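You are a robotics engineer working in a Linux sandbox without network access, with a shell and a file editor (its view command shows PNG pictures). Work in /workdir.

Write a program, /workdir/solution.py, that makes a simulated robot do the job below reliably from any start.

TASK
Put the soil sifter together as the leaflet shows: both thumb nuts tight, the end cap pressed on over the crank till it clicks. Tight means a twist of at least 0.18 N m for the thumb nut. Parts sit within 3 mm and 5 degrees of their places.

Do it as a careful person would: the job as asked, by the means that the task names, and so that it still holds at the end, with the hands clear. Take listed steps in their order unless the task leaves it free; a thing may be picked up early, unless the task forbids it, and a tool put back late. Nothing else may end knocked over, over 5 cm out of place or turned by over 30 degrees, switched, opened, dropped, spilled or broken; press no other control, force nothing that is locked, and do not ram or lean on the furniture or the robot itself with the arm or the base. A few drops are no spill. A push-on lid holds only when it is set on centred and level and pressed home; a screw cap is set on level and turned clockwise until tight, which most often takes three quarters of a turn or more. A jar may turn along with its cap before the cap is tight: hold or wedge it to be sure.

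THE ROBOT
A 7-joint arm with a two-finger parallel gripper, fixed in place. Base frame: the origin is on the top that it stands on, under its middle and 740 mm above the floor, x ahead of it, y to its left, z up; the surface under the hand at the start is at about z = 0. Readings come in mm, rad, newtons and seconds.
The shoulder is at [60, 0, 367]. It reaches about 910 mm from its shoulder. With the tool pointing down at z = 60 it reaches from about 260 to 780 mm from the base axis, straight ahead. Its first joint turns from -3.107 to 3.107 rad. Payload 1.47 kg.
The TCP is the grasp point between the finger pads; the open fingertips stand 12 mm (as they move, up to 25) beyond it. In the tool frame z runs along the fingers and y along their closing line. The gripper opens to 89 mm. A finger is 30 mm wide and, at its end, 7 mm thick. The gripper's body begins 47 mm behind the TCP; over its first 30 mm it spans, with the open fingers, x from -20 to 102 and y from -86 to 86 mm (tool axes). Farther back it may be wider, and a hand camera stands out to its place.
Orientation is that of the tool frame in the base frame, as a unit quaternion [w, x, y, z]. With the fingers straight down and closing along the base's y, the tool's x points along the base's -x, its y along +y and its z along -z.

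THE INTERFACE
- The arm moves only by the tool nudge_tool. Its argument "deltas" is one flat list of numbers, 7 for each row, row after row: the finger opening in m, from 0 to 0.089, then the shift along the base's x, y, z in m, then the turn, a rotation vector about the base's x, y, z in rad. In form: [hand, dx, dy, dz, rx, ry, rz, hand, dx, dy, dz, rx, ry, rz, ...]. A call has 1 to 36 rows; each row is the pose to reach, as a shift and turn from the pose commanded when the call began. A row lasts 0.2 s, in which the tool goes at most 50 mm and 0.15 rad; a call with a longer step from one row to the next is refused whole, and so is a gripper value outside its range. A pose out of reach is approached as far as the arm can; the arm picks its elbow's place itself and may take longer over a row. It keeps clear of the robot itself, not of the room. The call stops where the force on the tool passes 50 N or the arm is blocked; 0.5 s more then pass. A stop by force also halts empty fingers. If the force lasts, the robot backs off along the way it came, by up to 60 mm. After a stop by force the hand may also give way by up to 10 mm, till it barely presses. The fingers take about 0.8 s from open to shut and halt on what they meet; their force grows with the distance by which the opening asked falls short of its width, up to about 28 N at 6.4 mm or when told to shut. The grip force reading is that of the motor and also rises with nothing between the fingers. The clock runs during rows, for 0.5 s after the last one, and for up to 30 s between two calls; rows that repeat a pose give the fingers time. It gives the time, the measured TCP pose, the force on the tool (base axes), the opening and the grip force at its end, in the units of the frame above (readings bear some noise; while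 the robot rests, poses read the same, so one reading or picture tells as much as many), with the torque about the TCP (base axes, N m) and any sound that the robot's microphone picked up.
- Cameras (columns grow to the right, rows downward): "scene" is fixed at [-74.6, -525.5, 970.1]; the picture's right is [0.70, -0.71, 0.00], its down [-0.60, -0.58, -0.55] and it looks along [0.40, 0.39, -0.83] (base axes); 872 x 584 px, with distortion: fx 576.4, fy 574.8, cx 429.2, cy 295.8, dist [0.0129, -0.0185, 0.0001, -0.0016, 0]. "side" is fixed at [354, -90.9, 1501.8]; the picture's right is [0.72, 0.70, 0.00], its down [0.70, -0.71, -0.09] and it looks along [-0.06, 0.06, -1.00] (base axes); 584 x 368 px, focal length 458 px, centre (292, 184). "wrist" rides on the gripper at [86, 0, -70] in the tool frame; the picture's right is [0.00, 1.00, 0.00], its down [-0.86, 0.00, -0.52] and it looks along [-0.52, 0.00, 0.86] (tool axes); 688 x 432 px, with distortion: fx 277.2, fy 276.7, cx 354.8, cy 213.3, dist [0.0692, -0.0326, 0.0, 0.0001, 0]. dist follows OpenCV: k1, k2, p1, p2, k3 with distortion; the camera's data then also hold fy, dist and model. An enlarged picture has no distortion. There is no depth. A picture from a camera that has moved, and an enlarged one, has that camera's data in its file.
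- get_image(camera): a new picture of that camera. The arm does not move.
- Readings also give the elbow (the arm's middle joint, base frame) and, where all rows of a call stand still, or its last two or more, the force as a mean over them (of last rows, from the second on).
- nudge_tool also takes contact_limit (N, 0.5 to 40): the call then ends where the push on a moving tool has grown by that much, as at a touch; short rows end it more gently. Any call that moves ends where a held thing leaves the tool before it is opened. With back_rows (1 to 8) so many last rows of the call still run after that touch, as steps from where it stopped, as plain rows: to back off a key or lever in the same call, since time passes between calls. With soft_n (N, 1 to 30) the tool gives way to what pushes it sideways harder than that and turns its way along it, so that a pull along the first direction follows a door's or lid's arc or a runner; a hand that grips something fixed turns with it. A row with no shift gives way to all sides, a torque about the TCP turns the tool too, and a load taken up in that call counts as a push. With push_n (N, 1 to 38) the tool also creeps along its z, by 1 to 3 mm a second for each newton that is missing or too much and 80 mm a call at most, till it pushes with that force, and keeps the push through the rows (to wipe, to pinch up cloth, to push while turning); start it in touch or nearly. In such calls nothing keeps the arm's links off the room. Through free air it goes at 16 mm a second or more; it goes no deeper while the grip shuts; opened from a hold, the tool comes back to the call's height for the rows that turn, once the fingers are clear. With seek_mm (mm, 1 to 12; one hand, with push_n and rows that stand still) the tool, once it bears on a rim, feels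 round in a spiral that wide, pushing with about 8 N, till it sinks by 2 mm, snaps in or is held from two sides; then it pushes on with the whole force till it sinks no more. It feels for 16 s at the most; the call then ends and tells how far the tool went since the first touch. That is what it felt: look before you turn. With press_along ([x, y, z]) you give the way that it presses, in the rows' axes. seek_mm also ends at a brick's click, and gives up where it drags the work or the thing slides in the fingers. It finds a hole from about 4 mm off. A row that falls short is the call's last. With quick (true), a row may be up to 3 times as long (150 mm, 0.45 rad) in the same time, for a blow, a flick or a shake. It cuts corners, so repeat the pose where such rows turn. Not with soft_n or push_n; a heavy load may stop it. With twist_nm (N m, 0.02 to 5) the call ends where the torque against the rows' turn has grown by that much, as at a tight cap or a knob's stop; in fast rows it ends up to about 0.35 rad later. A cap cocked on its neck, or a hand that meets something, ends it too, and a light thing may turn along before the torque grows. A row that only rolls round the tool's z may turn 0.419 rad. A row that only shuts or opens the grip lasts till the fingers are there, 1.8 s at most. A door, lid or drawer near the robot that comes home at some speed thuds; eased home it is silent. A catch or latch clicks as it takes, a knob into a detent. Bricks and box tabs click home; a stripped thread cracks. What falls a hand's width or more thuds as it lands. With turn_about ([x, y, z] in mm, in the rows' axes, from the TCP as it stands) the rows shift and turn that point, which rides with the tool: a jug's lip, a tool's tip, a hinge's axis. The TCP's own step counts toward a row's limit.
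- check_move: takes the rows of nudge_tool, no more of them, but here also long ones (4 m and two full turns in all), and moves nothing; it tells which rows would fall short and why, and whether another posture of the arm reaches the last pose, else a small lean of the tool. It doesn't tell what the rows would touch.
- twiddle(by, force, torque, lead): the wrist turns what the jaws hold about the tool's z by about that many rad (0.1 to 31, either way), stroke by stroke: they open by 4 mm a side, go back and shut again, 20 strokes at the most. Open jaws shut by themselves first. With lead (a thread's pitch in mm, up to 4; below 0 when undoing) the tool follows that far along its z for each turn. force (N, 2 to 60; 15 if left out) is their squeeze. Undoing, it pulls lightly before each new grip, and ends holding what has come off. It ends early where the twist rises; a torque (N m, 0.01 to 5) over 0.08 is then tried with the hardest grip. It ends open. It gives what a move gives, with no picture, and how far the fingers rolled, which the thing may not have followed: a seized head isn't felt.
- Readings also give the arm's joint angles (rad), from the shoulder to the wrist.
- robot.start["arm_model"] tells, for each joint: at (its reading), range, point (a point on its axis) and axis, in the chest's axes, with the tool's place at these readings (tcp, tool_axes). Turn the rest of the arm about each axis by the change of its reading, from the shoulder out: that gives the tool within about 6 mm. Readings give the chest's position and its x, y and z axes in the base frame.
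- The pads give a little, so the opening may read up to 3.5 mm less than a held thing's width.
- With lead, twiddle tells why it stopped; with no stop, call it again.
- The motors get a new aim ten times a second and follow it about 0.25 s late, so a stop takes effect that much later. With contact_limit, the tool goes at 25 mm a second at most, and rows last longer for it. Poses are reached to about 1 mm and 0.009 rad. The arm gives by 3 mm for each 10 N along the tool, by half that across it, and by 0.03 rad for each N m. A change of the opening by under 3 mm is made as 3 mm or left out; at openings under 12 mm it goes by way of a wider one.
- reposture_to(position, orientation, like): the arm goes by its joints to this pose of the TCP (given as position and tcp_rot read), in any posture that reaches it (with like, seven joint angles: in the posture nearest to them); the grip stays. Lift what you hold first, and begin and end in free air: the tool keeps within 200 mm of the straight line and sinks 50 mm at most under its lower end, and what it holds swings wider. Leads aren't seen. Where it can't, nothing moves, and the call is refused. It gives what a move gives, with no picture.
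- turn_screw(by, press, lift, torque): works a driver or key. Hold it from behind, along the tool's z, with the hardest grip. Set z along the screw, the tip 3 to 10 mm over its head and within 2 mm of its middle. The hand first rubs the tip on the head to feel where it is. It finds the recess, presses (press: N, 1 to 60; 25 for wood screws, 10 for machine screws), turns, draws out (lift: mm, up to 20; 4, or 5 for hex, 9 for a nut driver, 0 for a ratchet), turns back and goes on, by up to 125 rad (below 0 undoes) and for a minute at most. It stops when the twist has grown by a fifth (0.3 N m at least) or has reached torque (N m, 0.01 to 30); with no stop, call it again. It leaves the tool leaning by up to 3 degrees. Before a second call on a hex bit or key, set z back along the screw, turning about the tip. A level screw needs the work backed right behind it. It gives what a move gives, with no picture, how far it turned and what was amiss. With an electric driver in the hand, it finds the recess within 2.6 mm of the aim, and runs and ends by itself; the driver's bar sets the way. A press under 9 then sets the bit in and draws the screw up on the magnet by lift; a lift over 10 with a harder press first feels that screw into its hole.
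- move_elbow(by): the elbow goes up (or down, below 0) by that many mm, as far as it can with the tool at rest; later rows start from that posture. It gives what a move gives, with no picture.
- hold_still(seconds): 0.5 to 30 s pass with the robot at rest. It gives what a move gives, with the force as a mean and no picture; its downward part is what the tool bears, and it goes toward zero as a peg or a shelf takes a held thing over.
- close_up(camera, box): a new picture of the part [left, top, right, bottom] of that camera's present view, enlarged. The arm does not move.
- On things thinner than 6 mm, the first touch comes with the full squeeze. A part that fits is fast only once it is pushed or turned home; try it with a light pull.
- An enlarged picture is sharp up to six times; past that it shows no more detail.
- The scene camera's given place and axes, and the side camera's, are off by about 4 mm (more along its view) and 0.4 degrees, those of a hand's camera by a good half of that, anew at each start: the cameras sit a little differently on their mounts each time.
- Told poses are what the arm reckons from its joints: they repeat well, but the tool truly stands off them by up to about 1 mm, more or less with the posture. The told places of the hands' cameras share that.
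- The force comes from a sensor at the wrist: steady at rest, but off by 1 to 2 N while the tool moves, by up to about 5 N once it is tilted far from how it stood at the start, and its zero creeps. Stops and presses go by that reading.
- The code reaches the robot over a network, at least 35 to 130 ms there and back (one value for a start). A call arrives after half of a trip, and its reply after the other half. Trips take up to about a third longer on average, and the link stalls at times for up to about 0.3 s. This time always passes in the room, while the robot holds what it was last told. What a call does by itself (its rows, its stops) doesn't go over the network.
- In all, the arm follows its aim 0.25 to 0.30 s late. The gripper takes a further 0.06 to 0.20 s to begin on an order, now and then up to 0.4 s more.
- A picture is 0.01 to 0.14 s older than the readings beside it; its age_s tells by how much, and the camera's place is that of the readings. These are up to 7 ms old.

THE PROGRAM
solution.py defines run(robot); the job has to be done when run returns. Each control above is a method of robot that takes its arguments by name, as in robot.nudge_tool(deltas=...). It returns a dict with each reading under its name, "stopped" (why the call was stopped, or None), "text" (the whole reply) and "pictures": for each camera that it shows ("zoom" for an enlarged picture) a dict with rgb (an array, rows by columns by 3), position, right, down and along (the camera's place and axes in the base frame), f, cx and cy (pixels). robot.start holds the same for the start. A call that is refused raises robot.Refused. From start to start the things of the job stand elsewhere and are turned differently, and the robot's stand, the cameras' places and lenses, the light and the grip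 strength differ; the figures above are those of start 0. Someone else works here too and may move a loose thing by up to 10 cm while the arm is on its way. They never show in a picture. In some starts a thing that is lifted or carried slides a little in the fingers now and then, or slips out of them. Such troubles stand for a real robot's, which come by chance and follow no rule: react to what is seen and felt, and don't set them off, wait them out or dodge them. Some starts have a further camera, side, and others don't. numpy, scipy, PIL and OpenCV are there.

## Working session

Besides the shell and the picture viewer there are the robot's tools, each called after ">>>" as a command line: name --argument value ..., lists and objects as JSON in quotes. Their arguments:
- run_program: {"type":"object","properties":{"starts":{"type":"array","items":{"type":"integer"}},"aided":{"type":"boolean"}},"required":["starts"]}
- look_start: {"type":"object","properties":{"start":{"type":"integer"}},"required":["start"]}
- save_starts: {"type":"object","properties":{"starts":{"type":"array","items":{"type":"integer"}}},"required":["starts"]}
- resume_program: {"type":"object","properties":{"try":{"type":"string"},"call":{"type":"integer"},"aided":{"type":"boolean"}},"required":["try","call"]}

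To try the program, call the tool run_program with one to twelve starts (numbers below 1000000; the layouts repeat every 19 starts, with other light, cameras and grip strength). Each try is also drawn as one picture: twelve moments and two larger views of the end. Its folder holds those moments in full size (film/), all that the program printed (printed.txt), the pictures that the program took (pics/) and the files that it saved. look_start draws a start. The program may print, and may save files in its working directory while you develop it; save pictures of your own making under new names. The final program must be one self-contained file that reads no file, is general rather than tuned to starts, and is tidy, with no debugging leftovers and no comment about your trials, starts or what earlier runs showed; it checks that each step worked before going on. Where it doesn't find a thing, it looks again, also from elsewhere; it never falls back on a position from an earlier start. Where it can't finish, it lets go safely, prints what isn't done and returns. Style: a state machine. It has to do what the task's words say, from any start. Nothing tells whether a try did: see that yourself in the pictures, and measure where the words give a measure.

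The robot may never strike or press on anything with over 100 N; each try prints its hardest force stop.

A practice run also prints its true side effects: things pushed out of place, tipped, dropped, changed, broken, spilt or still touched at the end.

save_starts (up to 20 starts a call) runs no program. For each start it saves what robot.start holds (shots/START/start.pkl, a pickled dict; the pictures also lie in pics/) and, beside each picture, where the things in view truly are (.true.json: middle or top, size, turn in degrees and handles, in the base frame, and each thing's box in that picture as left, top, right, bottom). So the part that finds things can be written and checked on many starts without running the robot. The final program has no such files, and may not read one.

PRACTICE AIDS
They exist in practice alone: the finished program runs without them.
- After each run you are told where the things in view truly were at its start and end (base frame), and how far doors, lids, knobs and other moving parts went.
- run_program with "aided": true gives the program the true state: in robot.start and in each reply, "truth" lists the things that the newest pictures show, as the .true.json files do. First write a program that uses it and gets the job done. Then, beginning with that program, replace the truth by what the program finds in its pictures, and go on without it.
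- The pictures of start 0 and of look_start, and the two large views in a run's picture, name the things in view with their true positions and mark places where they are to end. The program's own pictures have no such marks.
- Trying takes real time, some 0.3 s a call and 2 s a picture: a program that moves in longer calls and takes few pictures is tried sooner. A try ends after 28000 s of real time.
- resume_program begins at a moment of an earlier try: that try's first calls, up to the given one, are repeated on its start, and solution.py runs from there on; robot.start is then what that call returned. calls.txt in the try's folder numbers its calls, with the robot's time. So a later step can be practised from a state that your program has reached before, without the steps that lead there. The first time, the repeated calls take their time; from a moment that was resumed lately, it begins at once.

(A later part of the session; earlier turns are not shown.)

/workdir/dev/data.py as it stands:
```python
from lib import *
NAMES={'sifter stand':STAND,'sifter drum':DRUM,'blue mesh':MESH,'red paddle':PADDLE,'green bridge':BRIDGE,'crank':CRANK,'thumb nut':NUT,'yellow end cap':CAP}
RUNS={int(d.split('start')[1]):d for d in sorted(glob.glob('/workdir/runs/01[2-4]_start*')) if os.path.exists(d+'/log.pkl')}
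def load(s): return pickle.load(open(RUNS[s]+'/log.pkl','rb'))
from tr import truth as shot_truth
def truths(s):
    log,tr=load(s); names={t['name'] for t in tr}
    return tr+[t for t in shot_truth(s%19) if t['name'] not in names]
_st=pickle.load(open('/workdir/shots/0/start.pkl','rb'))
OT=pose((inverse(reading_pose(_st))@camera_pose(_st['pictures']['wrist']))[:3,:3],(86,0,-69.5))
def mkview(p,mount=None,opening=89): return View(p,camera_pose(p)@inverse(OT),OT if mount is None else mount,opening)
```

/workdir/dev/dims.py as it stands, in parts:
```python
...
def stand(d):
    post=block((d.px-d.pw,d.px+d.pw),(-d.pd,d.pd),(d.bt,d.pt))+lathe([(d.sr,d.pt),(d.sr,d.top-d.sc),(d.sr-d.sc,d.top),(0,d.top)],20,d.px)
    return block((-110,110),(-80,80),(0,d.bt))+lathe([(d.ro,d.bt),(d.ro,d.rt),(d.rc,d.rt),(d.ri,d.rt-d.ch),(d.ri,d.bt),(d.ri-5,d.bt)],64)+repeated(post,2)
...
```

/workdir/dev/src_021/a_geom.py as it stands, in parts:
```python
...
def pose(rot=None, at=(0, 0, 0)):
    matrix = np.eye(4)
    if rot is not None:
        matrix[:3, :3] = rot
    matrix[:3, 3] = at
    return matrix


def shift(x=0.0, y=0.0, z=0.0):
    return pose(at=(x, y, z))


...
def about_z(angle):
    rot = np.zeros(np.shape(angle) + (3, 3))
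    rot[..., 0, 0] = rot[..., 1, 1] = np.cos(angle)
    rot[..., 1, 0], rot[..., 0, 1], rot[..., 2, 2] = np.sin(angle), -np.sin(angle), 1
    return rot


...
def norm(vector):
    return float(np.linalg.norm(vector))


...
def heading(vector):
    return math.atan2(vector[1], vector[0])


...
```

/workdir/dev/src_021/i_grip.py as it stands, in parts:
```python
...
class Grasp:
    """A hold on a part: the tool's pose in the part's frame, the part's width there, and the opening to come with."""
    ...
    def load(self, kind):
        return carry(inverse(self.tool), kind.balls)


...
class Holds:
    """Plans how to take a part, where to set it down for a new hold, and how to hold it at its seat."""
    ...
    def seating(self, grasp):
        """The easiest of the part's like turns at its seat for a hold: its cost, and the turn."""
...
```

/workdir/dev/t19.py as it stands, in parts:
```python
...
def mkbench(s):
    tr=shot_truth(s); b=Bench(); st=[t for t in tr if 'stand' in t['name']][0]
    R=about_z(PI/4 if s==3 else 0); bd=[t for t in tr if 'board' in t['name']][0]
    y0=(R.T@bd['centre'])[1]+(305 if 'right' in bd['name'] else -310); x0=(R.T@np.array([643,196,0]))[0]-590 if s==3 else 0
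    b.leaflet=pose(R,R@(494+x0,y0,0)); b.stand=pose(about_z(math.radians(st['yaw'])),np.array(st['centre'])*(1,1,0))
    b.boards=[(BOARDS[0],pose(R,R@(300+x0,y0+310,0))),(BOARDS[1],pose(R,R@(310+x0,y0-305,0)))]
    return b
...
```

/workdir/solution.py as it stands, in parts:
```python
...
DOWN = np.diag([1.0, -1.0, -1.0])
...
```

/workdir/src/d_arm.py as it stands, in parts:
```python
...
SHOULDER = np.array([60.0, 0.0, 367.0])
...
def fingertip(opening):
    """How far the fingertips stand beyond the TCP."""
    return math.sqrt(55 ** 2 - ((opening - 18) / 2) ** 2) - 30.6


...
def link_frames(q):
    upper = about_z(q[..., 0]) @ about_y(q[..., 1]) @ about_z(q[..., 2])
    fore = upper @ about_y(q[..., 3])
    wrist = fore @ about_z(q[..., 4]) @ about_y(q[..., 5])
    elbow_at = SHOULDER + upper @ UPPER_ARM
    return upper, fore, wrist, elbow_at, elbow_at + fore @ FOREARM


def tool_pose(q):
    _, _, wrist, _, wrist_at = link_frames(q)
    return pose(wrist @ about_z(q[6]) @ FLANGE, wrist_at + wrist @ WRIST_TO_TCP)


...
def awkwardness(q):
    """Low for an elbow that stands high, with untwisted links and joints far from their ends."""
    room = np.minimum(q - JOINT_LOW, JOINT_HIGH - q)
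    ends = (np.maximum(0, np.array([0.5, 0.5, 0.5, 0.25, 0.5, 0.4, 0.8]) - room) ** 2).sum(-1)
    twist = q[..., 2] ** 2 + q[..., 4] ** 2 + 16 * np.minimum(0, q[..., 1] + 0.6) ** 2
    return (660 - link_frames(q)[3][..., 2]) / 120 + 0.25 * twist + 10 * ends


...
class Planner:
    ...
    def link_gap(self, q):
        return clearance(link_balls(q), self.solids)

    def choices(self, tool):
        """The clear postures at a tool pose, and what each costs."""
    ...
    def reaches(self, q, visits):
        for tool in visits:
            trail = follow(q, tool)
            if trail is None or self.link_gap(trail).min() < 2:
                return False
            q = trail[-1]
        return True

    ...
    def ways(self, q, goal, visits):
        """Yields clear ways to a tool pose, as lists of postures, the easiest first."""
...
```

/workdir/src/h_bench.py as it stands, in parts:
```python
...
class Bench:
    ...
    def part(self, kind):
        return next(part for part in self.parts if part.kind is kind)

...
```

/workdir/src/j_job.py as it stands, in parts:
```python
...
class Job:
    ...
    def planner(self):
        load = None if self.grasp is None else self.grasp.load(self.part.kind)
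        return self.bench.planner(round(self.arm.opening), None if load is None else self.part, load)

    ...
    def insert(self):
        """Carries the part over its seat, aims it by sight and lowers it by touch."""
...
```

```bash
cd /workdir && grep -h "^\[.*\] [A-Z_]* .* q \[" runs/025_start*/log.txt | sed 's/.*q \[\(.*\)\].*/\1/' | awk '{ if ($2>1.2 || $2<-1.0 || $3>2 || $3<-2) print }' | sort | uniq -c | head -30; grep -c SHORT runs/025_start*/log.txt; awk '/INSERT mesh/{p=1} /PICK paddle/{p=0} p' runs/025_start81/log.txt | grep " q \[\|REFUSED\|travel\|SETB" | cut -c1-200; grep -h "fit bridge" runs/025_start81/log.txt | cut -c1-200
```

```text
      1  0.1  1.3 -0.8  1.4  0.2  1.7  2.3
      1  0.6 -1.2 -1.4  3.  -1.3  1.2 -1.1
      2  0.6 -1.3 -0.9  2.8 -0.9  1.5 -1.2
      1  1.5  1.3 -0.7  1.2  0.1  1.7  2.4
      2  1.7  1.3 -2.1  2.9  1.   1.5  0.6
      1  2.   1.4 -1.8  2.9  1.3  1.4  0.6
      1  2.   1.4 -2.1  2.8  1.1  1.6  0.7
      1  2.   1.4 -2.1  2.9  1.1  1.6  0.7
      2 -1.8  1.2  2.2  2.8 -0.8  1.4 -0.3
     20 -1.9  0.5  2.1  2.7  2.8 -0.7  1.8
      2 -2.3  1.6  2.2  2.8 -1.   1.8 -2.6
      1 -2.3  1.7  2.   2.8 -1.2  1.8 -1.5
      1 -2.3  1.7  2.1  2.8 -1.1  1.8 -0.7
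      1 -2.4  1.7  1.8  2.9 -1.4  1.7 -2.6
      1 -2.4  1.8  1.7  2.9 -1.5  1.8 -1.5
      1 -2.4  1.8  1.7  2.9 -1.5  1.9 -0.8
      1 -2.5  0.8  2.6  2.9 -0.5  1.  -0.2
      1 -2.6  0.6  2.5  2.6 -0.4  1.1  1.2
      1 -2.6  1.   2.5  3.  -0.6  1.2 -0.4
      2 -2.7  0.5  2.1  2.5 -0.5  1.  -0.1
      2 -2.8  0.7  2.6  3.1 -0.5  0.7 -0.6
runs/025_start57/log.txt:0
runs/025_start58/log.txt:0
runs/025_start67/log.txt:0
runs/025_start71/log.txt:0
runs/025_start73/log.txt:0
runs/025_start78/log.txt:0
runs/025_start79/log.txt:0
runs/025_start81/log.txt:30
runs/025_start85/log.txt:0
runs/025_start87/log.txt:0
runs/025_start91/log.txt:0
runs/025_start94/log.txt:19
[ 297.5 #162] INSERT mesh q [ 0.8  0.4 -0.1  2.3  0.1  0.5  0. ] real 534
[ 378.5 #234] SETBACK the mesh does not go in
[ 378.5 #234] RECOVER mesh q [-2.4  1.8  1.7  2.9 -1.5  1.8 -1.5] real 633
[ 382.0 #235] INSERT mesh q [-2.3  1.7  2.   2.8 -1.2  1.8 -1.5] real 637
[ 454.8 #303] SETBACK the mesh does not go in
[ 454.8 #303] RECOVER mesh q [-2.4  1.8  1.7  2.9 -1.5  1.9 -0.8] real 714
[ 458.4 #304] SET_DOWN mesh q [-2.3  1.7  2.1  2.8 -1.1  1.8 -0.7] real 717
[ 478.7 #319] FIND mesh q [ 0.   0.3  0.6  2.6 -0.4  0.4 -0.6] real 737
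[ 487.0 #326] PICK mesh q [ 0.2  0.1  0.2  2.5 -0.   0.5  1.2] real 743
[ 502.9 #336] INSERT mesh q [ 0.7  0.2  0.   2.6 -0.   0.4  0.2] real 755
[ 505.9 #337] SETBACK the part slipped from the fingers
[ 505.9 #337] RECOVER mesh q [ 0.5 -0.2 -0.4  2.7 -0.1  0.6 -0.6] real 760
[ 507.2 #338] FIND mesh q [ 0.5 -0.2 -0.3  2.7 -0.1  0.6 -0.6] real 760
[ 522.3 #351] PICK mesh q [ 0.4  0.2  0.1  2.5 -0.   0.5 -0.6] real 773
[ 540.8 #361] INSERT mesh q [ 0.4  0.1 -0.2  2.7  0.1  0.3  1.3] real 787
[ 565.4 #377] RELEASE mesh q [ 1.6  1.1 -1.5  2.9  1.5  1.1  0.5] real 816
[ 570.1 #380] CHECK mesh q [ 1.7  1.3 -2.1  2.9  1.   1.5  0.6] real 819
[ 699.2 #464]   fit bridge v85 score 0.97 moved [ 0.3  0.1 -0.3] at [ 193.4 -380.5   26.5] yaw 92.1 tilt 0.5 | err [-0.6 -0.5  0.5] true yaw -88.0 tilt 0
[ 748.4 #501]   fit bridge v94 score 0.88 moved [0.9 1.7 0.1] at [276.2 -91.9 123.1] yaw -90.6 tilt 0.3 | err [-0.8  0.1  0.1] true yaw 89.0 tilt 0
```

```bash
cd /workdir && cat > dev/t27.py <<'E'
import sys; sys.path.insert(0,'dev')
from t19 import *
np.set_printoptions(precision=2,suppress=True,linewidth=200)
b=mkbench(5); b.stand=pose(about_z(math.radians(-91.1)),(275.5,-92,0))
b.parts[0].sits=b.parts[0].seat; part=b.parts[1]
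q=np.array([0.8,0.4,-0.1,2.3,0.1,0.5,0.])
g=Grasp(pose(about_z(0.3)@DOWN,(0,0,7+fingertip(24))),24,50,True)
h=Holds(b,part); cost,turned=h.seating(g); print(cost, heading((b.stand@turned@g.tool)[:3,0]))
for yaw in (None,2.09):
    rest=b.stand@part.seat@turned@g.tool
    if yaw: rest=pose(about_z(yaw)@DOWN,rest[:3,3])
    top=shift(z=152+35-71)@rest; pl=b.planner(24,part,g.load(MESH))
    f,c=pl.choices(top); o=np.argsort(c)
    for i in o[:40:4]: print(f[i],c[i].round(1),pl.reaches(f[i],[rest]),pl.link_gap(f[i]).round())
    for k,way in enumerate(itertools.islice(pl.ways(q,top,[rest]),3)):
        for w in way: print('   ',k,w,tool_pose(w)[:3,3],awkwardness(w).round(1))
E
python dev/t27.py
```

```text
2.3248836811281777 2.1133970928221086
[-0.1  -0.77 -0.36  2.97 -0.31  0.93 -2.28] 1.7 False 12.0
[ 0.1  -0.83 -0.58  2.96 -0.51  0.99 -2.13] 1.9 False 16.0
[ 1.   -0.4  -1.16  2.54  2.64 -0.83  1.26] 2.3 True 39.0
[ 0.23 -0.9  -0.72  2.95 -0.63  1.05 -2.03] 2.4 False 13.0
[-1.75 -0.35  1.13  2.53 -2.7  -0.81  0.08] 2.5 True 42.0
[-1.91 -0.53  1.2   2.56 -2.5  -0.9  -0.18] 2.6 True 30.0
[-1.94 -0.57  1.2   2.57 -2.46 -0.92 -0.23] 2.7 True 26.0
[-1.97 -0.62  1.21  2.58 -2.42 -0.95 -0.28] 2.9 True 23.0
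[-2.1   0.44  1.97  2.55  2.6  -0.85  1.31] 3.0 True 36.0
[-2.07  0.48  1.96  2.55  2.55 -0.87  1.36] 3.0 True 34.0
    0 [ 0.57 -0.76 -0.83  2.83 -0.66  1.   -1.57] [322.28 -58.76 218.32] 0.8
    0 [ 0.47 -0.95 -0.87  2.89 -0.77  1.12 -1.77] [291.53 -82.54 218.32] 1.6
    0 [ 0.61 -1.28 -1.04  2.89 -0.99  1.42 -1.72] [275.5  -92.   218.32] 3.9
    0 [ 0.61 -1.28 -1.04  2.89 -0.99  1.42 -1.72] [275.5  -92.   218.32] 3.9
    1 [ 0.55 -0.77 -0.82  2.85 -0.66  1.   -1.57] [318.52 -57.92 218.32] 0.9
    1 [ 0.47 -0.95 -0.87  2.9  -0.77  1.12 -1.77] [290.27 -82.09 218.32] 1.6
    1 [ 0.61 -1.28 -1.04  2.89 -0.99  1.42 -1.72] [275.5  -92.   218.32] 3.9
    1 [ 0.61 -1.28 -1.04  2.89 -0.99  1.42 -1.72] [275.5  -92.   218.32] 3.9
    2 [ 0.54 -0.78 -0.81  2.85 -0.66  1.01 -1.57] [316.26 -57.41 218.32] 0.9
    2 [ 0.46 -0.95 -0.87  2.9  -0.77  1.12 -1.77] [289.51 -81.82 218.32] 1.6
    2 [ 0.61 -1.28 -1.04  2.89 -0.99  1.42 -1.72] [275.5  -92.   218.32] 3.9
    2 [ 0.61 -1.28 -1.04  2.89 -0.99  1.42 -1.72] [275.5  -92.   218.32] 3.9
[-0.13 -0.76 -0.32  2.98 -0.28  0.92 -2.28] 1.7 False 11.0
[ 0.07 -0.82 -0.55  2.96 -0.48  0.98 -2.13] 1.8 False 15.0
[-1.8  -0.39  1.16  2.54 -2.64 -0.83  0.03] 2.3 True 39.0
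[ 1.05 -0.46 -1.18  2.55  2.57 -0.86  1.36] 2.4 True 35.0
[ 1.08 -0.5  -1.19  2.56  2.53 -0.88  1.41] 2.5 True 32.0
[ 0.91 -0.32 -1.12  2.53  2.74 -0.8   1.15] 2.6 True 43.0
[ 1.14 -0.58 -1.2   2.57  2.45 -0.93  1.51] 2.8 True 26.0
[-1.63 -0.27  1.06  2.52 -2.81 -0.78  0.23] 2.9 True 45.0
[ 1.3   0.43 -1.97  2.55 -2.6  -0.85 -0.03] 3.0 True 37.0
[-2.09  0.46  1.96  2.55  2.57 -0.86  1.36] 3.0 True 35.0
    0 [ 0.54 -0.74 -0.81  2.84 -0.64  0.98 -1.57] [322.28 -58.76 218.32] 0.8
    0 [ 0.51 -0.98 -0.91  2.89 -0.8   1.15 -1.72] [291.53 -82.54 218.32] 1.8
    0 [ 0.58 -1.24 -1.02  2.9  -0.96  1.38 -1.72] [275.5  -92.   218.32] 3.6
    0 [ 0.58 -1.24 -1.02  2.9  -0.96  1.38 -1.72] [275.5  -92.   218.32] 3.6
    1 [ 0.53 -0.75 -0.79  2.85 -0.64  0.99 -1.57] [318.52 -57.92 218.32] 0.8
    1 [ 0.5  -0.98 -0.9   2.89 -0.8   1.15 -1.72] [290.27 -82.09 218.32] 1.8
    1 [ 0.58 -1.24 -1.02  2.9  -0.96  1.38 -1.72] [275.5  -92.   218.32] 3.6
    1 [ 0.58 -1.24 -1.02  2.9  -0.96  1.38 -1.72] [275.5  -92.   218.32] 3.6
    2 [ 0.59 -0.81 -0.85  2.85 -0.7   1.03 -1.51] [316.26 -57.41 218.32] 1.0
    2 [ 0.5  -0.99 -0.9   2.9  -0.8   1.16 -1.72] [289.51 -81.82 218.32] 1.8
    2 [ 0.58 -1.24 -1.02  2.9  -0.96  1.38 -1.72] [275.5  -92.   218.32] 3.6
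    2 [ 0.58 -1.24 -1.02  2.9  -0.96  1.38 -1.72] [275.5  -92.   218.32] 3.6
```

```bash
cd /workdir && cat > dev/t28.py <<'E'
import sys,re; sys.path.insert(0,'dev')
from t19 import *
np.set_printoptions(precision=2,suppress=True,linewidth=200)
def feats(Q,c0=(-20,60,10.)):
    Q=np.array(Q,float); upper,fore,wrist,E,W=link_frames(Q)
    c=SHOULDER+about_z(Q[:,0])@np.array(c0)
    return np.stack([np.linalg.norm(W+wrist@np.array(p)-c,axis=1) for p in ((0,0,0),(-76,0,0),(-76,0,60),(-76,0,127))],1)
Q=[]
for f in glob.glob('runs/02[15]_*/log.txt'):
    for m in re.finditer(r' q \[([^\]]*)\]',open(f).read()): Q.append([float(x) for x in m.group(1).split()])
Q=np.unique(np.array(Q),axis=0); F=feats(Q); o=np.argsort(F.min(1))
for i in o[:45]: print(Q[i],F[i].round(),tool_pose(Q[i])[:3,3].round())
print(len(Q)); print('bad'); B=[[-2.367,1.85,1.7,2.9,-1.5,1.8,0],[-1.01,0.26,1.54,2.83,2.42,-0.39,-1.92]]; print(feats(B))
Q,R=pickle.load(open('dev/refuse_all.pkl','rb')); k=np.array([tool_pose(q)[2,3]<500 for q in Q]); F=feats(Q[k]); R=R[k]
print(np.percentile(F[R],[0,50,90,100],axis=0)); print(np.percentile(F[~R],[0,1,5],axis=0))
E
python dev/t28.py; grep -A7 SHORT runs/025_start94/log.txt | grep "position\|joint" | head -8
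```

```text
[-1.6  0.4  2.1  2.8  2.6 -0.7  1.8] [178. 118. 110. 136.] [214.  36. 169.]
[-2.8  0.7  2.6  3.1 -0.5  0.7 -0.6] [111. 185. 184. 206.] [282.  -1. 168.]
[-1.3 -0.8  0.7  2.7 -2.7 -1.2  1.9] [241. 193. 147. 113.] [198. -22. 283.]
[-1.1  0.   1.4  2.8  3.  -0.4 -0.8] [187. 117. 134. 176.] [212.  22. 122.]
[-1.4  0.4  1.6  2.8  2.7 -0.5  1.9] [181. 121. 130. 167.] [200.  45. 126.]
[-1.5 -0.7  0.9  2.8 -2.5 -0.9 -0.3] [205. 145. 124. 132.] [224. -46. 211.]
[-1.3 -0.6  0.8  2.8 -2.6 -0.9 -0.2] [212. 150. 125. 128.] [213. -22. 214.]
[-1.9  0.5  2.1  2.7  2.8 -0.7  1.8] [207. 141. 125. 140.] [246.  46. 199.]
[-1.4 -0.7  0.8  2.8 -2.5 -0.9  1.8] [210. 150. 128. 135.] [234. -41. 221.]
[-1.4 -0.4  1.1  2.8 -2.6 -0.6  2. ] [199. 129. 130. 161.] [230. -24. 158.]
[-1.4 -0.6  0.8  2.8 -2.5 -0.9 -0.2] [212. 152. 129. 135.] [232. -26. 215.]
[-1.7  0.2  1.5  2.8  2.6 -0.4 -0.3] [184. 131. 150. 192.] [218. -69. 115.]
[-2.6  1.   2.5  3.  -0.6  1.2 -0.4] [134. 190. 167. 166.] [256. -13. 215.]
[-1.5 -0.4  1.   2.8 -2.5 -0.6  1.9] [204. 136. 138. 168.] [248. -45. 164.]
[-1.4 -0.7  0.8  2.7 -2.6 -1.   1.9] [237. 179. 148. 138.] [236. -45. 250.]
[-1.4 -0.8  0.7  2.6 -2.7 -1.2  1.9] [267. 218. 174. 140.] [223. -49. 307.]
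[-1.2  0.5  2.   2.7  2.5 -0.8 -0.2] [206. 154. 140. 155.] [233.  96. 190.]
[-1.7 -0.6  1.   2.7 -2.5 -1.   0.9] [228. 173. 145. 141.] [236. -47. 224.]
[-0.9  0.3  1.5  2.8  2.4 -0.5  1.5] [184. 143. 158. 197.] [229.  50. 117.]
[-1.   0.3  1.5  2.8  2.4 -0.4  2. ] [184. 144. 164. 205.] [242.  55. 109.]
[-1.9 -0.2  1.3  2.7 -2.7 -0.6  2.2] [218. 147. 146. 171.] [238. -66. 157.]
[-1.7 -0.6  0.9  2.7 -2.6 -0.9  0.7] [233. 171. 147. 147.] [223. -93. 226.]
[-1.7  1.   1.8  2.9 -1.2  1.  -0.2] [147. 192. 197. 222.] [304. 103. 155.]
[-1.7 -0.6  1.   2.7 -2.5 -0.9  1.1] [228. 169. 148. 152.] [244. -70. 215.]
[-1.2  0.7  1.7  2.9 -1.2  0.7 -1.3] [149. 193. 206. 239.] [242. 199. 127.]
[-1.8 -0.3  1.2  2.7 -2.7 -0.6  2.3] [222. 150. 149. 174.] [237. -86. 164.]
[-1.9 -0.3  1.3  2.7 -2.6 -0.6  0.7] [218. 149. 150. 177.] [248. -75. 158.]
[-2.4  1.8  1.7  2.9 -1.5  1.8 -1.5] [150. 181. 184. 209.] [ 283. -105.  153.]
[-2.4  1.8  1.7  2.9 -1.5  1.9 -0.8] [150. 180. 183. 207.] [ 261. -116.  146.]
[-2.4  1.7  1.8  2.9 -1.4  1.7 -2.6] [150. 182. 180. 200.] [ 289. -103.  174.]
[-2.1  0.   1.8  2.9 -0.2  0.2 -0.9] [150. 223. 241. 275.] [344. -82. 102.]
[-1.8 -0.3  1.2  2.7 -2.6 -0.6  2. ] [222. 153. 153. 178.] [254. -76. 164.]
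[-2.  -0.4  1.3  2.7 -2.4 -0.6  0.9] [217. 156. 162. 191.] [ 269. -100.  160.]
[-1.  -0.6  0.8  3.   0.7  0.7  2.3] [160. 233. 233. 251.] [286. -90. 161.]
[-1.7  0.2  1.5  2.7  2.5 -0.4  0.9] [212. 163. 180. 218.] [275. -98. 129.]
[-1.7  0.2  1.5  2.7  2.5 -0.4  1.2] [212. 163. 180. 218.] [275. -98. 129.]
[-1.  -0.8  0.7  3.   0.6  1.   2.3] [163. 231. 219. 224.] [252. -83. 187.]
[-1.  -0.5  0.6  2.7 -2.8 -0.8  1.7] [252. 183. 163. 165.] [247. -45. 235.]
[-0.9 -0.4  0.6  2.7 -2.8 -0.8  1.1] [254. 185. 164. 165.] [242. -15. 222.]
[-2.5  0.8  2.6  2.9 -0.5  1.  -0.2] [166. 229. 210. 207.] [311.  28. 236.]
[-2.3  1.6  2.2  2.8 -1.   1.8 -2.6] [189. 210. 180. 166.] [271. -95. 261.]
[-0.6  0.3  1.4  2.7  2.5 -0.5 -0.6] [216. 168. 179. 212.] [231. 114. 124.]
[-0.7  0.3  1.5  2.7  2.4 -0.5 -0.1] [213. 168. 182. 216.] [254. 116. 130.]
[-1.  -0.2  0.7  3.   0.5  0.2  1.4] [170. 244. 260. 292.] [ 311. -126.  124.]
[-1.6 -0.3  1.4  2.6 -2.7 -0.6  0.1] [242. 171. 170. 193.] [293. -18. 169.]
902
bad
[[149.71 181.3  184.09 208.65]
 [174.15 132.94 154.38 198.04]]
[[176.39 122.   115.36 114.62]
 [254.16 209.17 167.24 141.63]
 [316.87 271.92 224.7  177.15]
 [323.97 285.59 232.77 184.6 ]]
[[188.15 130.4  122.77 129.29]
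 [216.71 164.59 143.29 143.58]
 [259.14 214.3  183.35 167.81]]
position: [232.2, -33.0, 217.2]
joint angles: [-1.403, -0.
position: [230.6, -32.5, 217.2]
joint angles: [-1.459, -0
position: [223.2, -33.3, 161.1]
joint angles: [-1.468, -0.4
position: [223.4, -33.4, 161.7]
joint angles: [-1.463, -0
```

```bash
cd /workdir && f(){ grep -v "regrip\|guess\|fit stand\|^[a-z]" runs/025_start$1/log.txt | grep -B$3 -A$4 -m$5 "$2" | cut -c1-190; echo; }; f 87 "SETBACK found no way to carry" 8 6 1; f 78 "SETBACK there is no room" 12 14 1; f 57 "SETBACK found no place" 8 6 2
```

```text
[ 302.1 #157] CHECK drum q [-0.2 -0.2 -0.4  2.5 -0.1  0.8  0.4] real 546
[ 305.9 #162]   fit drum v34 score 0.75 moved [0.3 0.1 0.1] at [ 359.5 -210.8   84. ] yaw -96.5 tilt 0.4 | err [0.5 0.2 0. ] true yaw 143.0 tilt 0
[ 305.9 #162]   sits [0.2 0.8 0.1] tilt 0.5
[ 305.9 #162] PICK mesh q [-0.2 -0.2 -0.4  2.5 -0.1  0.8  0.4] real 550
[ 305.9 #162]   grasp direct True w 24 open 50.0 lean 0 cam [ 0.29 -0.96  0.  ] at [455. 161.  41.] slide [-10.39   6.     0.  ] 0.5s
[ 312.1 #166]   fit mesh v35 score 0.94 moved [ 0.2 -0.3 -0.1] at [455.  161.1  19.7] yaw -13.9 tilt 0.1 | err [-0.   0.1  0.7] true yaw -174.0 tilt 0
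[ 323.4 #173] INSERT mesh q [ 0.5  0.3 -0.1  2.4  0.1  0.4  1.7] real 567
[ 323.4 #173]   travel False to [ 360. -211.  218.] 0.3s
[ 323.4 #173] SETBACK found no way to carry the mesh
[ 323.4 #173] RECOVER mesh q [ 0.5  0.3 -0.1  2.4  0.1  0.4  1.7] real 568
[ 327.3 #174] INSERT mesh q [ 0.5  0.1 -0.1  2.4  0.   0.6  1.7] real 572
[ 331.6 #177]   held v36 score 0.84/0.84 slid [0.2 0.3 0.2] [-0.1 -0.2 -0.1] at [ 359.3 -210.8  197.1] yaw 38.5 tilt 0.3 | err [0.3 0.2 0.1] true yaw -122.0 tilt 0
[ 332.8 #179]   fit drum v38 score 0.66 moved [ 0.3  0.1 -0.1] at [ 359.7 -210.5   83.8] yaw -96.0 tilt 0.9 | err [ 0.7  0.5 -0.2] true yaw 143.0 tilt 0
[ 336.2 #182]   held v39 score 0.84/0.84 slid [-0.  -0.  -0.1] [ 0.   0.1 -0.4] at [ 359.8 -210.6  161.5] yaw 38.9 tilt 0.3 | err [0.8 0.4 0.5] true yaw -122.0 tilt 0
[ 336.2 #182]   fit drum v41 score 0.60 moved [ 0.5 -1.   0.1] at [ 359.9 -210.3   83.7] yaw -96.5 tilt 1.0 | err [ 0.9  0.7 -0.3] true yaw 143.0 tilt 0

[ 584.4 #330] CHECK thumb nut q [ 0.4 -0.4  0.3  2.8  0.2  0.8 -0.2] real 1176
[ 588.5 #335]   fit thumb nut v67 score 0.83 moved [ 0.7 -0.  -0. ] at [304.9 181.7 135.3] yaw 77.4 tilt 0.2 | err [ 0.9 -0.3 -0.7] true yaw 2.0 tilt 0
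[ 588.5 #335]   sits [ 0.7 -0.  -0. ] tilt 0.2
[ 588.5 #335] PICK thumb nut q [ 0.4 -0.4  0.3  2.8  0.2  0.8 -0.2] real 1181
[ 588.5 #335]   grasp direct True w 29 open 55.0 lean 0 cam [ 0.1  1.  -0. ] at [ 383. -204.   35.] slide [0. 0. 0.] 0.8s
[ 595.1 #339]   fit thumb nut v68 score 0.83 moved [ 0.2  0.1 -0. ] at [ 383.6 -204.2   15.7] yaw 174.4 tilt 0.2 | err [ 0.6 -1.2 -1.3] true yaw 10.0 tilt 0
[ 605.6 #345] INSERT thumb nut q [-0.8  0.2  0.2  2.6 -0.1  0.4 -1.9] real 1198
[ 615.6 #351]   held v69 score 0.86/0.86 slid [ 0.  -0.5 -0.3] [ 0.1  0.3 -0.1] at [274.3  -5.3 201.2] yaw 140.8 tilt 0.4 | err [ 1.3 -0.3 -0.8] true yaw -24.0 tilt 0
[ 621.3 #356]   held v71 score 0.85/0.85 slid [-0.  0.  0.] [ 0.   0.1 -0. ] at [275.8  -3.7 166.1] yaw 141.3 tilt 0.3 | err [ 0.8 -0.7 -0.9] true yaw -24.0 tilt 0
[ 626.7 #359]      nudge [  0.     0.   -25.98] [0. 0. 0.] pos [275.6, -2.9, 163.0] F [0.3, 0.0, -0.3] Tz 0.0 open 28.1 stopped in row 11: the force on the tool 
[ 626.7 #359]   felt down: off [ 0.3 -0.2  0.7]
[ 626.7 #359] TIGHTEN thumb nut q [-2.8  0.7  2.6  3.1 -0.5  0.7 -0.6] real 1238
[ 626.7 #359] SETBACK there is no room to turn the nut
[ 626.7 #359] RECOVER thumb nut q [-2.8  0.7  2.6  3.1 -0.5  0.7 -0.6] real 1238
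[ 631.3 #361] REVIEW thumb nut q [-2.6  1.   2.5  3.  -0.6  1.2 -0.4] real 1243
[ 644.2 #366]   travel True to [379. -48. 295.] 4.6s
[ 645.3 #368] FIND thumb nut q [-2.6  0.6  2.5  2.6 -0.4  1.1  1.2] real 1258
[ 653.7 #370]   travel True to [306. -38. 230.] 5.8s
[ 663.5 #373]   travel True to [311.  26. 230.] 6.0s
[ 664.7 #375]   locate thumb nut v75 score 0.81 2.1s at [276.5  -4.  142.9] yaw -10.1 tilt 0.3 | err [ 0.5 -1.  -1.1] true yaw -25.0 tilt 0
[ 664.7 #375] PICK thumb nut q [-2.5  0.8  2.6  2.9 -0.5  1.  -0.2] real 1288
[ 664.7 #375]   grasp direct True w 29 open 55.0 lean 0 cam [-0.77  0.64  0.  ] at [277.  -4. 162.] slide [0. 0. 0.] 1.4s
[ 682.0 #379]   travel True to [277.  -4. 222.] 3.7s
[ 683.2 #381]   fit thumb nut v76 score 0.85 moved [-0.9  0.4 -0.1] at [275.7  -3.6 142.7] yaw -10.0 tilt 0.3 | err [-0.3 -0.6 -1.3] true yaw -25.0 tilt 0
[ 690.1 #385] TIGHTEN thumb nut q [-1.6 -0.3  1.4  2.6 -2.7 -0.6  0.1] real 1313
[ 824.0 #442]      nudge [ 0.    0.   -0.52] [ 0.    0.   -2.62] pos [274.0, -3.1, 154.9] F [0.8, 0.5, 0.2] Tz -0.19 open 28.1 stopped in row 10: the torque grew by th 
[ 827.8 #445]   final twist, zero 0.01

[ 632.8 #363]   travel True to [ 283. -502.   90.] 3.1s
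[ 633.9 #365]   fit thumb nut v69 score 0.88 moved [ 0.2 -0.2  0. ] at [ 282.  -484.5   13.6] yaw 60.6 tilt 89.8 | err [-1.   0.5 -0.4] true yaw 2.0 tilt 90
[ 644.8 #371] SET_DOWN thumb nut q [-1.8  0.8  0.7  1.7 -0.6  1.   0.7] real 1220
[ 646.0 #373]   held v70 score 0.88/0.88 slid [-0.   0.9 -0.2] [ 0.3 -0.2 -0.6] at [ 281.2 -484.3   83.9] yaw -145.5 tilt 90.2 | err [-0.8  0.7 -0.1] true yaw 3.0 tilt 90
[ 646.0 #373]   travel False to [380. 285. 104.] 0.5s
[ 646.0 #373]   travel False to [373. 283. 104.] 0.5s
[ 646.0 #373]   travel False to [371. 313. 104.] 0.5s
[ 646.0 #373]   travel False to [382. 255. 104.] 0.4s
[ 646.0 #373] SETBACK found no place for the thumb nut
[ 646.0 #373] RECOVER thumb nut q [-1.8  0.8  0.7  1.7 -0.6  1.   0.7] real 1226
[ 653.3 #374] SET_DOWN thumb nut q [-1.8  0.7  0.8  1.7 -0.5  1.1  0.7] real 1236
[ 654.4 #376]   held v71 score 0.87/0.87 slid [0. 0. 0.] [ 0.1 -0.   0. ] at [ 281.3 -484.5  153.9] yaw -171.5 tilt 90.0 | err [-0.7  0.5 -0.1] true yaw 3.0 tilt 90
[ 654.4 #376]   travel False to [380. 285. 104.] 0.6s
[ 654.4 #376]   travel False to [373. 283. 104.] 0.6s
[ 654.4 #376]   travel False to [371. 313. 104.] 0.5s
[ 654.4 #376]   travel False to [382. 255. 104.] 0.8s
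[ 654.4 #376] SETBACK found no place for the thumb nut
[ 654.4 #376] RECOVER thumb nut q [-1.8  0.7  0.8  1.7 -0.5  1.1  0.7] real 1242
[ 662.6 #377] SET_DOWN thumb nut q [-1.9  0.6  0.9  1.7 -0.4  1.2  0.6] real 1252
[ 663.8 #379]   held v72 score 0.88/0.88 slid [ 0.  -0.  -0.1] [ 0.  -0.1  0.1] at [ 281.4 -484.5  224.1] yaw -136.2 tilt 90.3 | err [-0.6  0.5  0.1] true yaw 3.0 tilt 90
[ 676.6 #385]   held v73 score 0.90/0.90 slid [0. 0. 0.] [-0.   0.2 -0. ] at [379.1 272.8  90.5] yaw 90.8 tilt 20.4 | err [-0.9  0.8 -0.5] true yaw -13.0 tilt 21
[ 683.0 #388]      nudge [  0.03  -0.37 -12.48] [-0.01 -0.   -0.  ] pos [380.4, 284.0, 34.6] F [1.1, -1.1, 3.3] Tz -0.16 open 27.9 stopped in row 10: the force on the tool 
[ 687.9 #392] FIND thumb nut q [ 1.5  1.3 -0.7  1.2  0.1  1.7  2.4] real 1286
```

```bash
cd /workdir && f(){ grep -v "regrip\|fit stand\|^[a-z]\|REFUSED\|travel True" runs/025_start$1/log.txt | grep -B$3 -A$4 -m$5 "$2" | cut -c1-170; echo; }; f 71 "SETBACK the crank is not to be seen" 16 14 2; f 81 "SETBACK the thumb nut is not to be seen in" 7 9 1
```

```text
[ 955.7 #532]   locate crank v96 score 0.20 1.8s at [221.2 726.7  21.1] yaw -47.4 tilt 15.7 | err [-73.8 816.7  -8.9] true yaw -15.0 tilt 8
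[ 997.3 #558]   guess crank half 759 contrast 0.59 at [224. 676.  18.] 5.8s
[1016.5 #567]   guess crank half 107 contrast 0.51 at [267. 721.  11.] 3.0s
[1016.5 #567]   locate crank v98 score 0.21 1.3s at [213.2 701.6   6.9] yaw 4.1 tilt 153.0 | err [-81.8 791.6 -23.1] true yaw -15.0 tilt 8
[1033.8 #575]   guess crank half 107 contrast 0.56 at [267. 721.  11.] 3.1s
[1033.8 #575]   locate crank v101 score 0.21 1.8s at [225.9 730.1  10.2] yaw -59.2 tilt 3.0 | err [-69.1 820.1 -19.8] true yaw -15.0 tilt 8
[1033.8 #575]   guess crank half 759 contrast 0.59 at [224. 676.  18.] 6.0s
[1064.1 #587]   guess crank half 107 contrast 0.33 at [238. 676.  20.] 3.1s
[1064.1 #587]   locate crank v103 score 0.21 1.4s at [218.4 723.6  14.2] yaw -55.3 tilt 102.1 | err [-76.6 813.6 -15.8] true yaw -15.0 tilt 8
[1074.7 #590]   guess crank half 107 contrast 0.43 at [267. 721.  11.] 3.2s
[1074.7 #590]   locate crank v106 score 0.18 2.0s at [223.6 725.7  15.8] yaw -42.8 tilt 13.9 | err [-71.4 815.7 -14.2] true yaw -15.0 tilt 8
[1074.7 #590]   guess crank half 759 contrast 0.59 at [224. 676.  18.] 6.3s
[1093.0 #596]   guess crank half 107 contrast 0.44 at [267. 721.  11.] 3.0s
[1093.0 #596]   locate crank v108 score 0.27 1.4s at [224.6 733.4   1.6] yaw -56.1 tilt 149.1 | err [-70.4 823.4 -28.4] true yaw -15.0 tilt 8
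[1101.9 #599]   guess crank half 107 contrast 0.45 at [233. 677.  11.] 3.1s
[1101.9 #599]   locate crank v111 score 0.21 2.3s at [224.7 727.   16.4] yaw -47.0 tilt 20.3 | err [-70.3 817.  -13.6] true yaw -15.0 tilt 8
[1101.9 #599] SETBACK the crank is not to be seen
[1101.9 #599] RECOVER crank q [ 1.3  1.1  0.1  0.9 -0.1  1.1 -2.2] real 2040
[1101.9 #599] FIND crank q [ 1.3  1.1  0.1  0.9 -0.1  1.1 -2.2] real 2040
[1136.3 #622]   guess crank half 759 contrast 0.59 at [224. 676.  18.] 5.7s
[1154.7 #631]   guess crank half 107 contrast 0.51 at [267. 721.  11.] 2.8s
[1154.7 #631]   locate crank v113 score 0.22 1.2s at [268.5 723.1   1.6] yaw -130.0 tilt 111.6 | err [-26.5 813.1 -28.4] true yaw -15.0 tilt 8
[1172.7 #640]   guess crank half 107 contrast 0.56 at [267. 721.  11.] 3.0s
[1172.7 #640]   locate crank v116 score 0.21 2.0s at [211.7 712.6   3. ] yaw -17.4 tilt 152.4 | err [-83.3 802.6 -27. ] true yaw -15.0 tilt 8
[1172.7 #640]   guess crank half 759 contrast 0.59 at [224. 676.  18.] 5.9s
[1203.7 #652]   guess crank half 107 contrast 0.32 at [238. 676.  20.] 2.9s
[1203.7 #652]   locate crank v118 score 0.21 1.2s at [225.8 732.3  22.6] yaw -52.7 tilt 85.7 | err [-69.2 822.3  -7.4] true yaw -15.0 tilt 8
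[1214.0 #655]   guess crank half 107 contrast 0.43 at [267. 721.  11.] 3.0s
[1214.0 #655]   locate crank v121 score 0.19 1.7s at [220.6 727.7  12. ] yaw -41.8 tilt 159.1 | err [-74.4 817.7 -18. ] true yaw -15.0 tilt 8
[1214.0 #655]   guess crank half 759 contrast 0.59 at [224. 676.  18.] 5.8s
[1231.4 #661]   guess crank half 107 contrast 0.44 at [267. 721.  11.] 2.8s
[1231.4 #661]   locate crank v123 score 0.28 1.4s at [223.5 732.6   1.3] yaw -53.2 tilt 149.0 | err [-71.5 822.6 -28.7] true yaw -15.0 tilt 8
[1240.1 #664]   guess crank half 107 contrast 0.45 at [262. 727.  11.] 3.0s
[1240.1 #664]   locate crank v126 score 0.19 1.7s at [226.9 729.    9.4] yaw -66.2 tilt 78.4 | err [-68.1 819.  -20.6] true yaw -15.0 tilt 8
[1240.1 #664] SETBACK the crank is not to be seen
[1240.1 #664] RECOVER crank q [ 1.3  1.1  0.1  0.9 -0.1  1.1 -2.2] real 2162
[1240.1 #664] FIND crank q [ 1.3  1.1  0.1  0.9 -0.1  1.1 -2.2] real 2162
[1257.7 #674]   guess crank half 229 contrast 0.24 at [330. -84.  71.] 11.9s
[1276.5 #680]   guess crank half 107 contrast 0.66 at [310. -74.  42.] 2.7s
[1276.5 #680]   locate crank v128 score 0.69 2.1s at [293.6 -89.3  30.5] yaw -15.7 tilt 8.4 | err [-1.4  0.7  0.5] true yaw -15.0 tilt 8
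[1276.5 #680] PICK crank q [-0.4 -0.2 -0.   2.7 -0.   0.6  0.7] real 2198
[1276.5 #680]   grasp direct False w 21 open 47.0 lean 8 cam [ 0.95 -0.27 -0.15] at [313. -95.  46.] slide [0. 0. 0.] 20.8s
[1306.7 #684]   fit crank v129 score 0.63 moved [ 0.7 -0.   0. ] at [294.4 -89.1  30.4] yaw -15.3 tilt 8.6 | err [-0.6  0.9  0.4] true yaw -15.0 tilt 8
[1317.3 #690] SET_DOWN crank q [-1.1 -0.1  0.8  2.8  0.1  0.5 -0.1] real 2239
[1318.4 #692]   held v130 score 0.75/0.75 slid [-0.1  0.1  0.6] [-0.  -0.3  0.8] at [294.5 -88.9  99.9] yaw -16.1 tilt 8.9 | err [-0.5  1.1 -0.1] true yaw -16.0 tilt 8
[1323.3 #693]       reposture_to [341.9, -87.0, 221.6] the held thing left the tool; the commanded pose is now the measured one 
[1323.3 #693] SETBACK the part slipped from the fingers
[1323.3 #693] RECOVER crank q [-0.6 -0.4  0.3  2.7  0.1  0.9 -0.1] real 2247
[1324.6 #694] REVIEW crank q [-0.6 -0.3  0.3  2.7  0.1  0.9 -0.1] real 2248

[ 942.3 #607]   fit thumb nut v101 score 0.88 moved [ 1.2  0.2 -0. ] at [ 273.6 -185.9  136. ] yaw -77.9 tilt 0.1 | err [-0.4  0.1 -0. ] true yaw 117.0 tilt 0
[ 942.3 #607]   sits [ 1.2  0.2 -0. ] tilt 0.1
[ 942.3 #607] PICK thumb nut q [-0.4 -0.5 -0.4  2.8 -0.3  0.8  0.9] real 1586
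[ 942.3 #607]   grasp direct True w 29 open 55.0 lean 0 cam [ 0.92 -0.4  -0.  ] at [ 432. -481.   37.] slide [0. 0. 0.] 0.5s
[ 952.0 #614]   fit thumb nut v102 score 0.90 moved [-0.4 -0.2 -0. ] at [ 431.6 -481.1   17.4] yaw -158.8 tilt 0.1 | err [-0.4 -0.1  0.4] true yaw 156.0 tilt 0
[ 962.5 #620] INSERT thumb nut q [-1.3  0.8  0.5  1.6 -0.5  0.8 -0.2] real 1600
[ 981.8 #627]   held v0 score 0.40/0.42 slid [-0. -0.  0.] [0. 0. 0.] at [277.3   3.8 201.1] yaw 118.9 tilt 0.3 | err [ 0.3 -0.2 -1.9] true yaw 63.0 tilt 1
[ 981.8 #627] SETBACK the thumb nut is not to be seen in the fingers
[ 981.8 #627] RECOVER thumb nut q [-1.2 -0.4  1.   2.6 -2.7 -0.8 -1.9] real 1630
[ 981.8 #627] INSERT thumb nut q [-1.2 -0.4  1.   2.6 -2.7 -0.8 -1.9] real 1630
[ 984.5 #630]   held v103 score 0.40/0.43 slid [-0.2 -0.  -1.4] [-0.1  1.   0.6] at [277.4   3.9 202.5] yaw 118.3 tilt 0.6 | err [ 0.4 -0.1 -0.5] true yaw 63.0 tilt 1
[ 989.5 #635]   held v105 score 0.40/0.44 slid [ 0.4  0.1 -0.5] [-0.  -0.2  0.2] at [277.5   0.  166.8] yaw 119.7 tilt 0.5 | err [-0.5 -1.  -0.2] true yaw 65.0 tilt 1
[ 995.2 #638]      nudge [  0.     0.   -26.49] [0. 0. 0.] pos [278.6, 1.3, 160.9] F [-0.3, -0.2, 0.3] Tz 0.0 open 28.5 stopped in row 11: the force on the tool 
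[ 995.2 #638]   felt down: off [-0.1  0.3 -0. ]
[ 995.2 #638] TIGHTEN thumb nut q [-1.6 -0.3  1.4  2.6 -2.6 -0.6 -1.9] real 1652
[1125.7 #695]      nudge [ 0.    0.   -0.52] [ 0.    0.   -2.62] pos [278.9, 1.8, 155.6] F [-0.2, 0.7, 2.4] Tz -0.16 open 28.0 stopped in row 10: the torque grew by th 
[1129.5 #698]   final twist, zero 0.0
```

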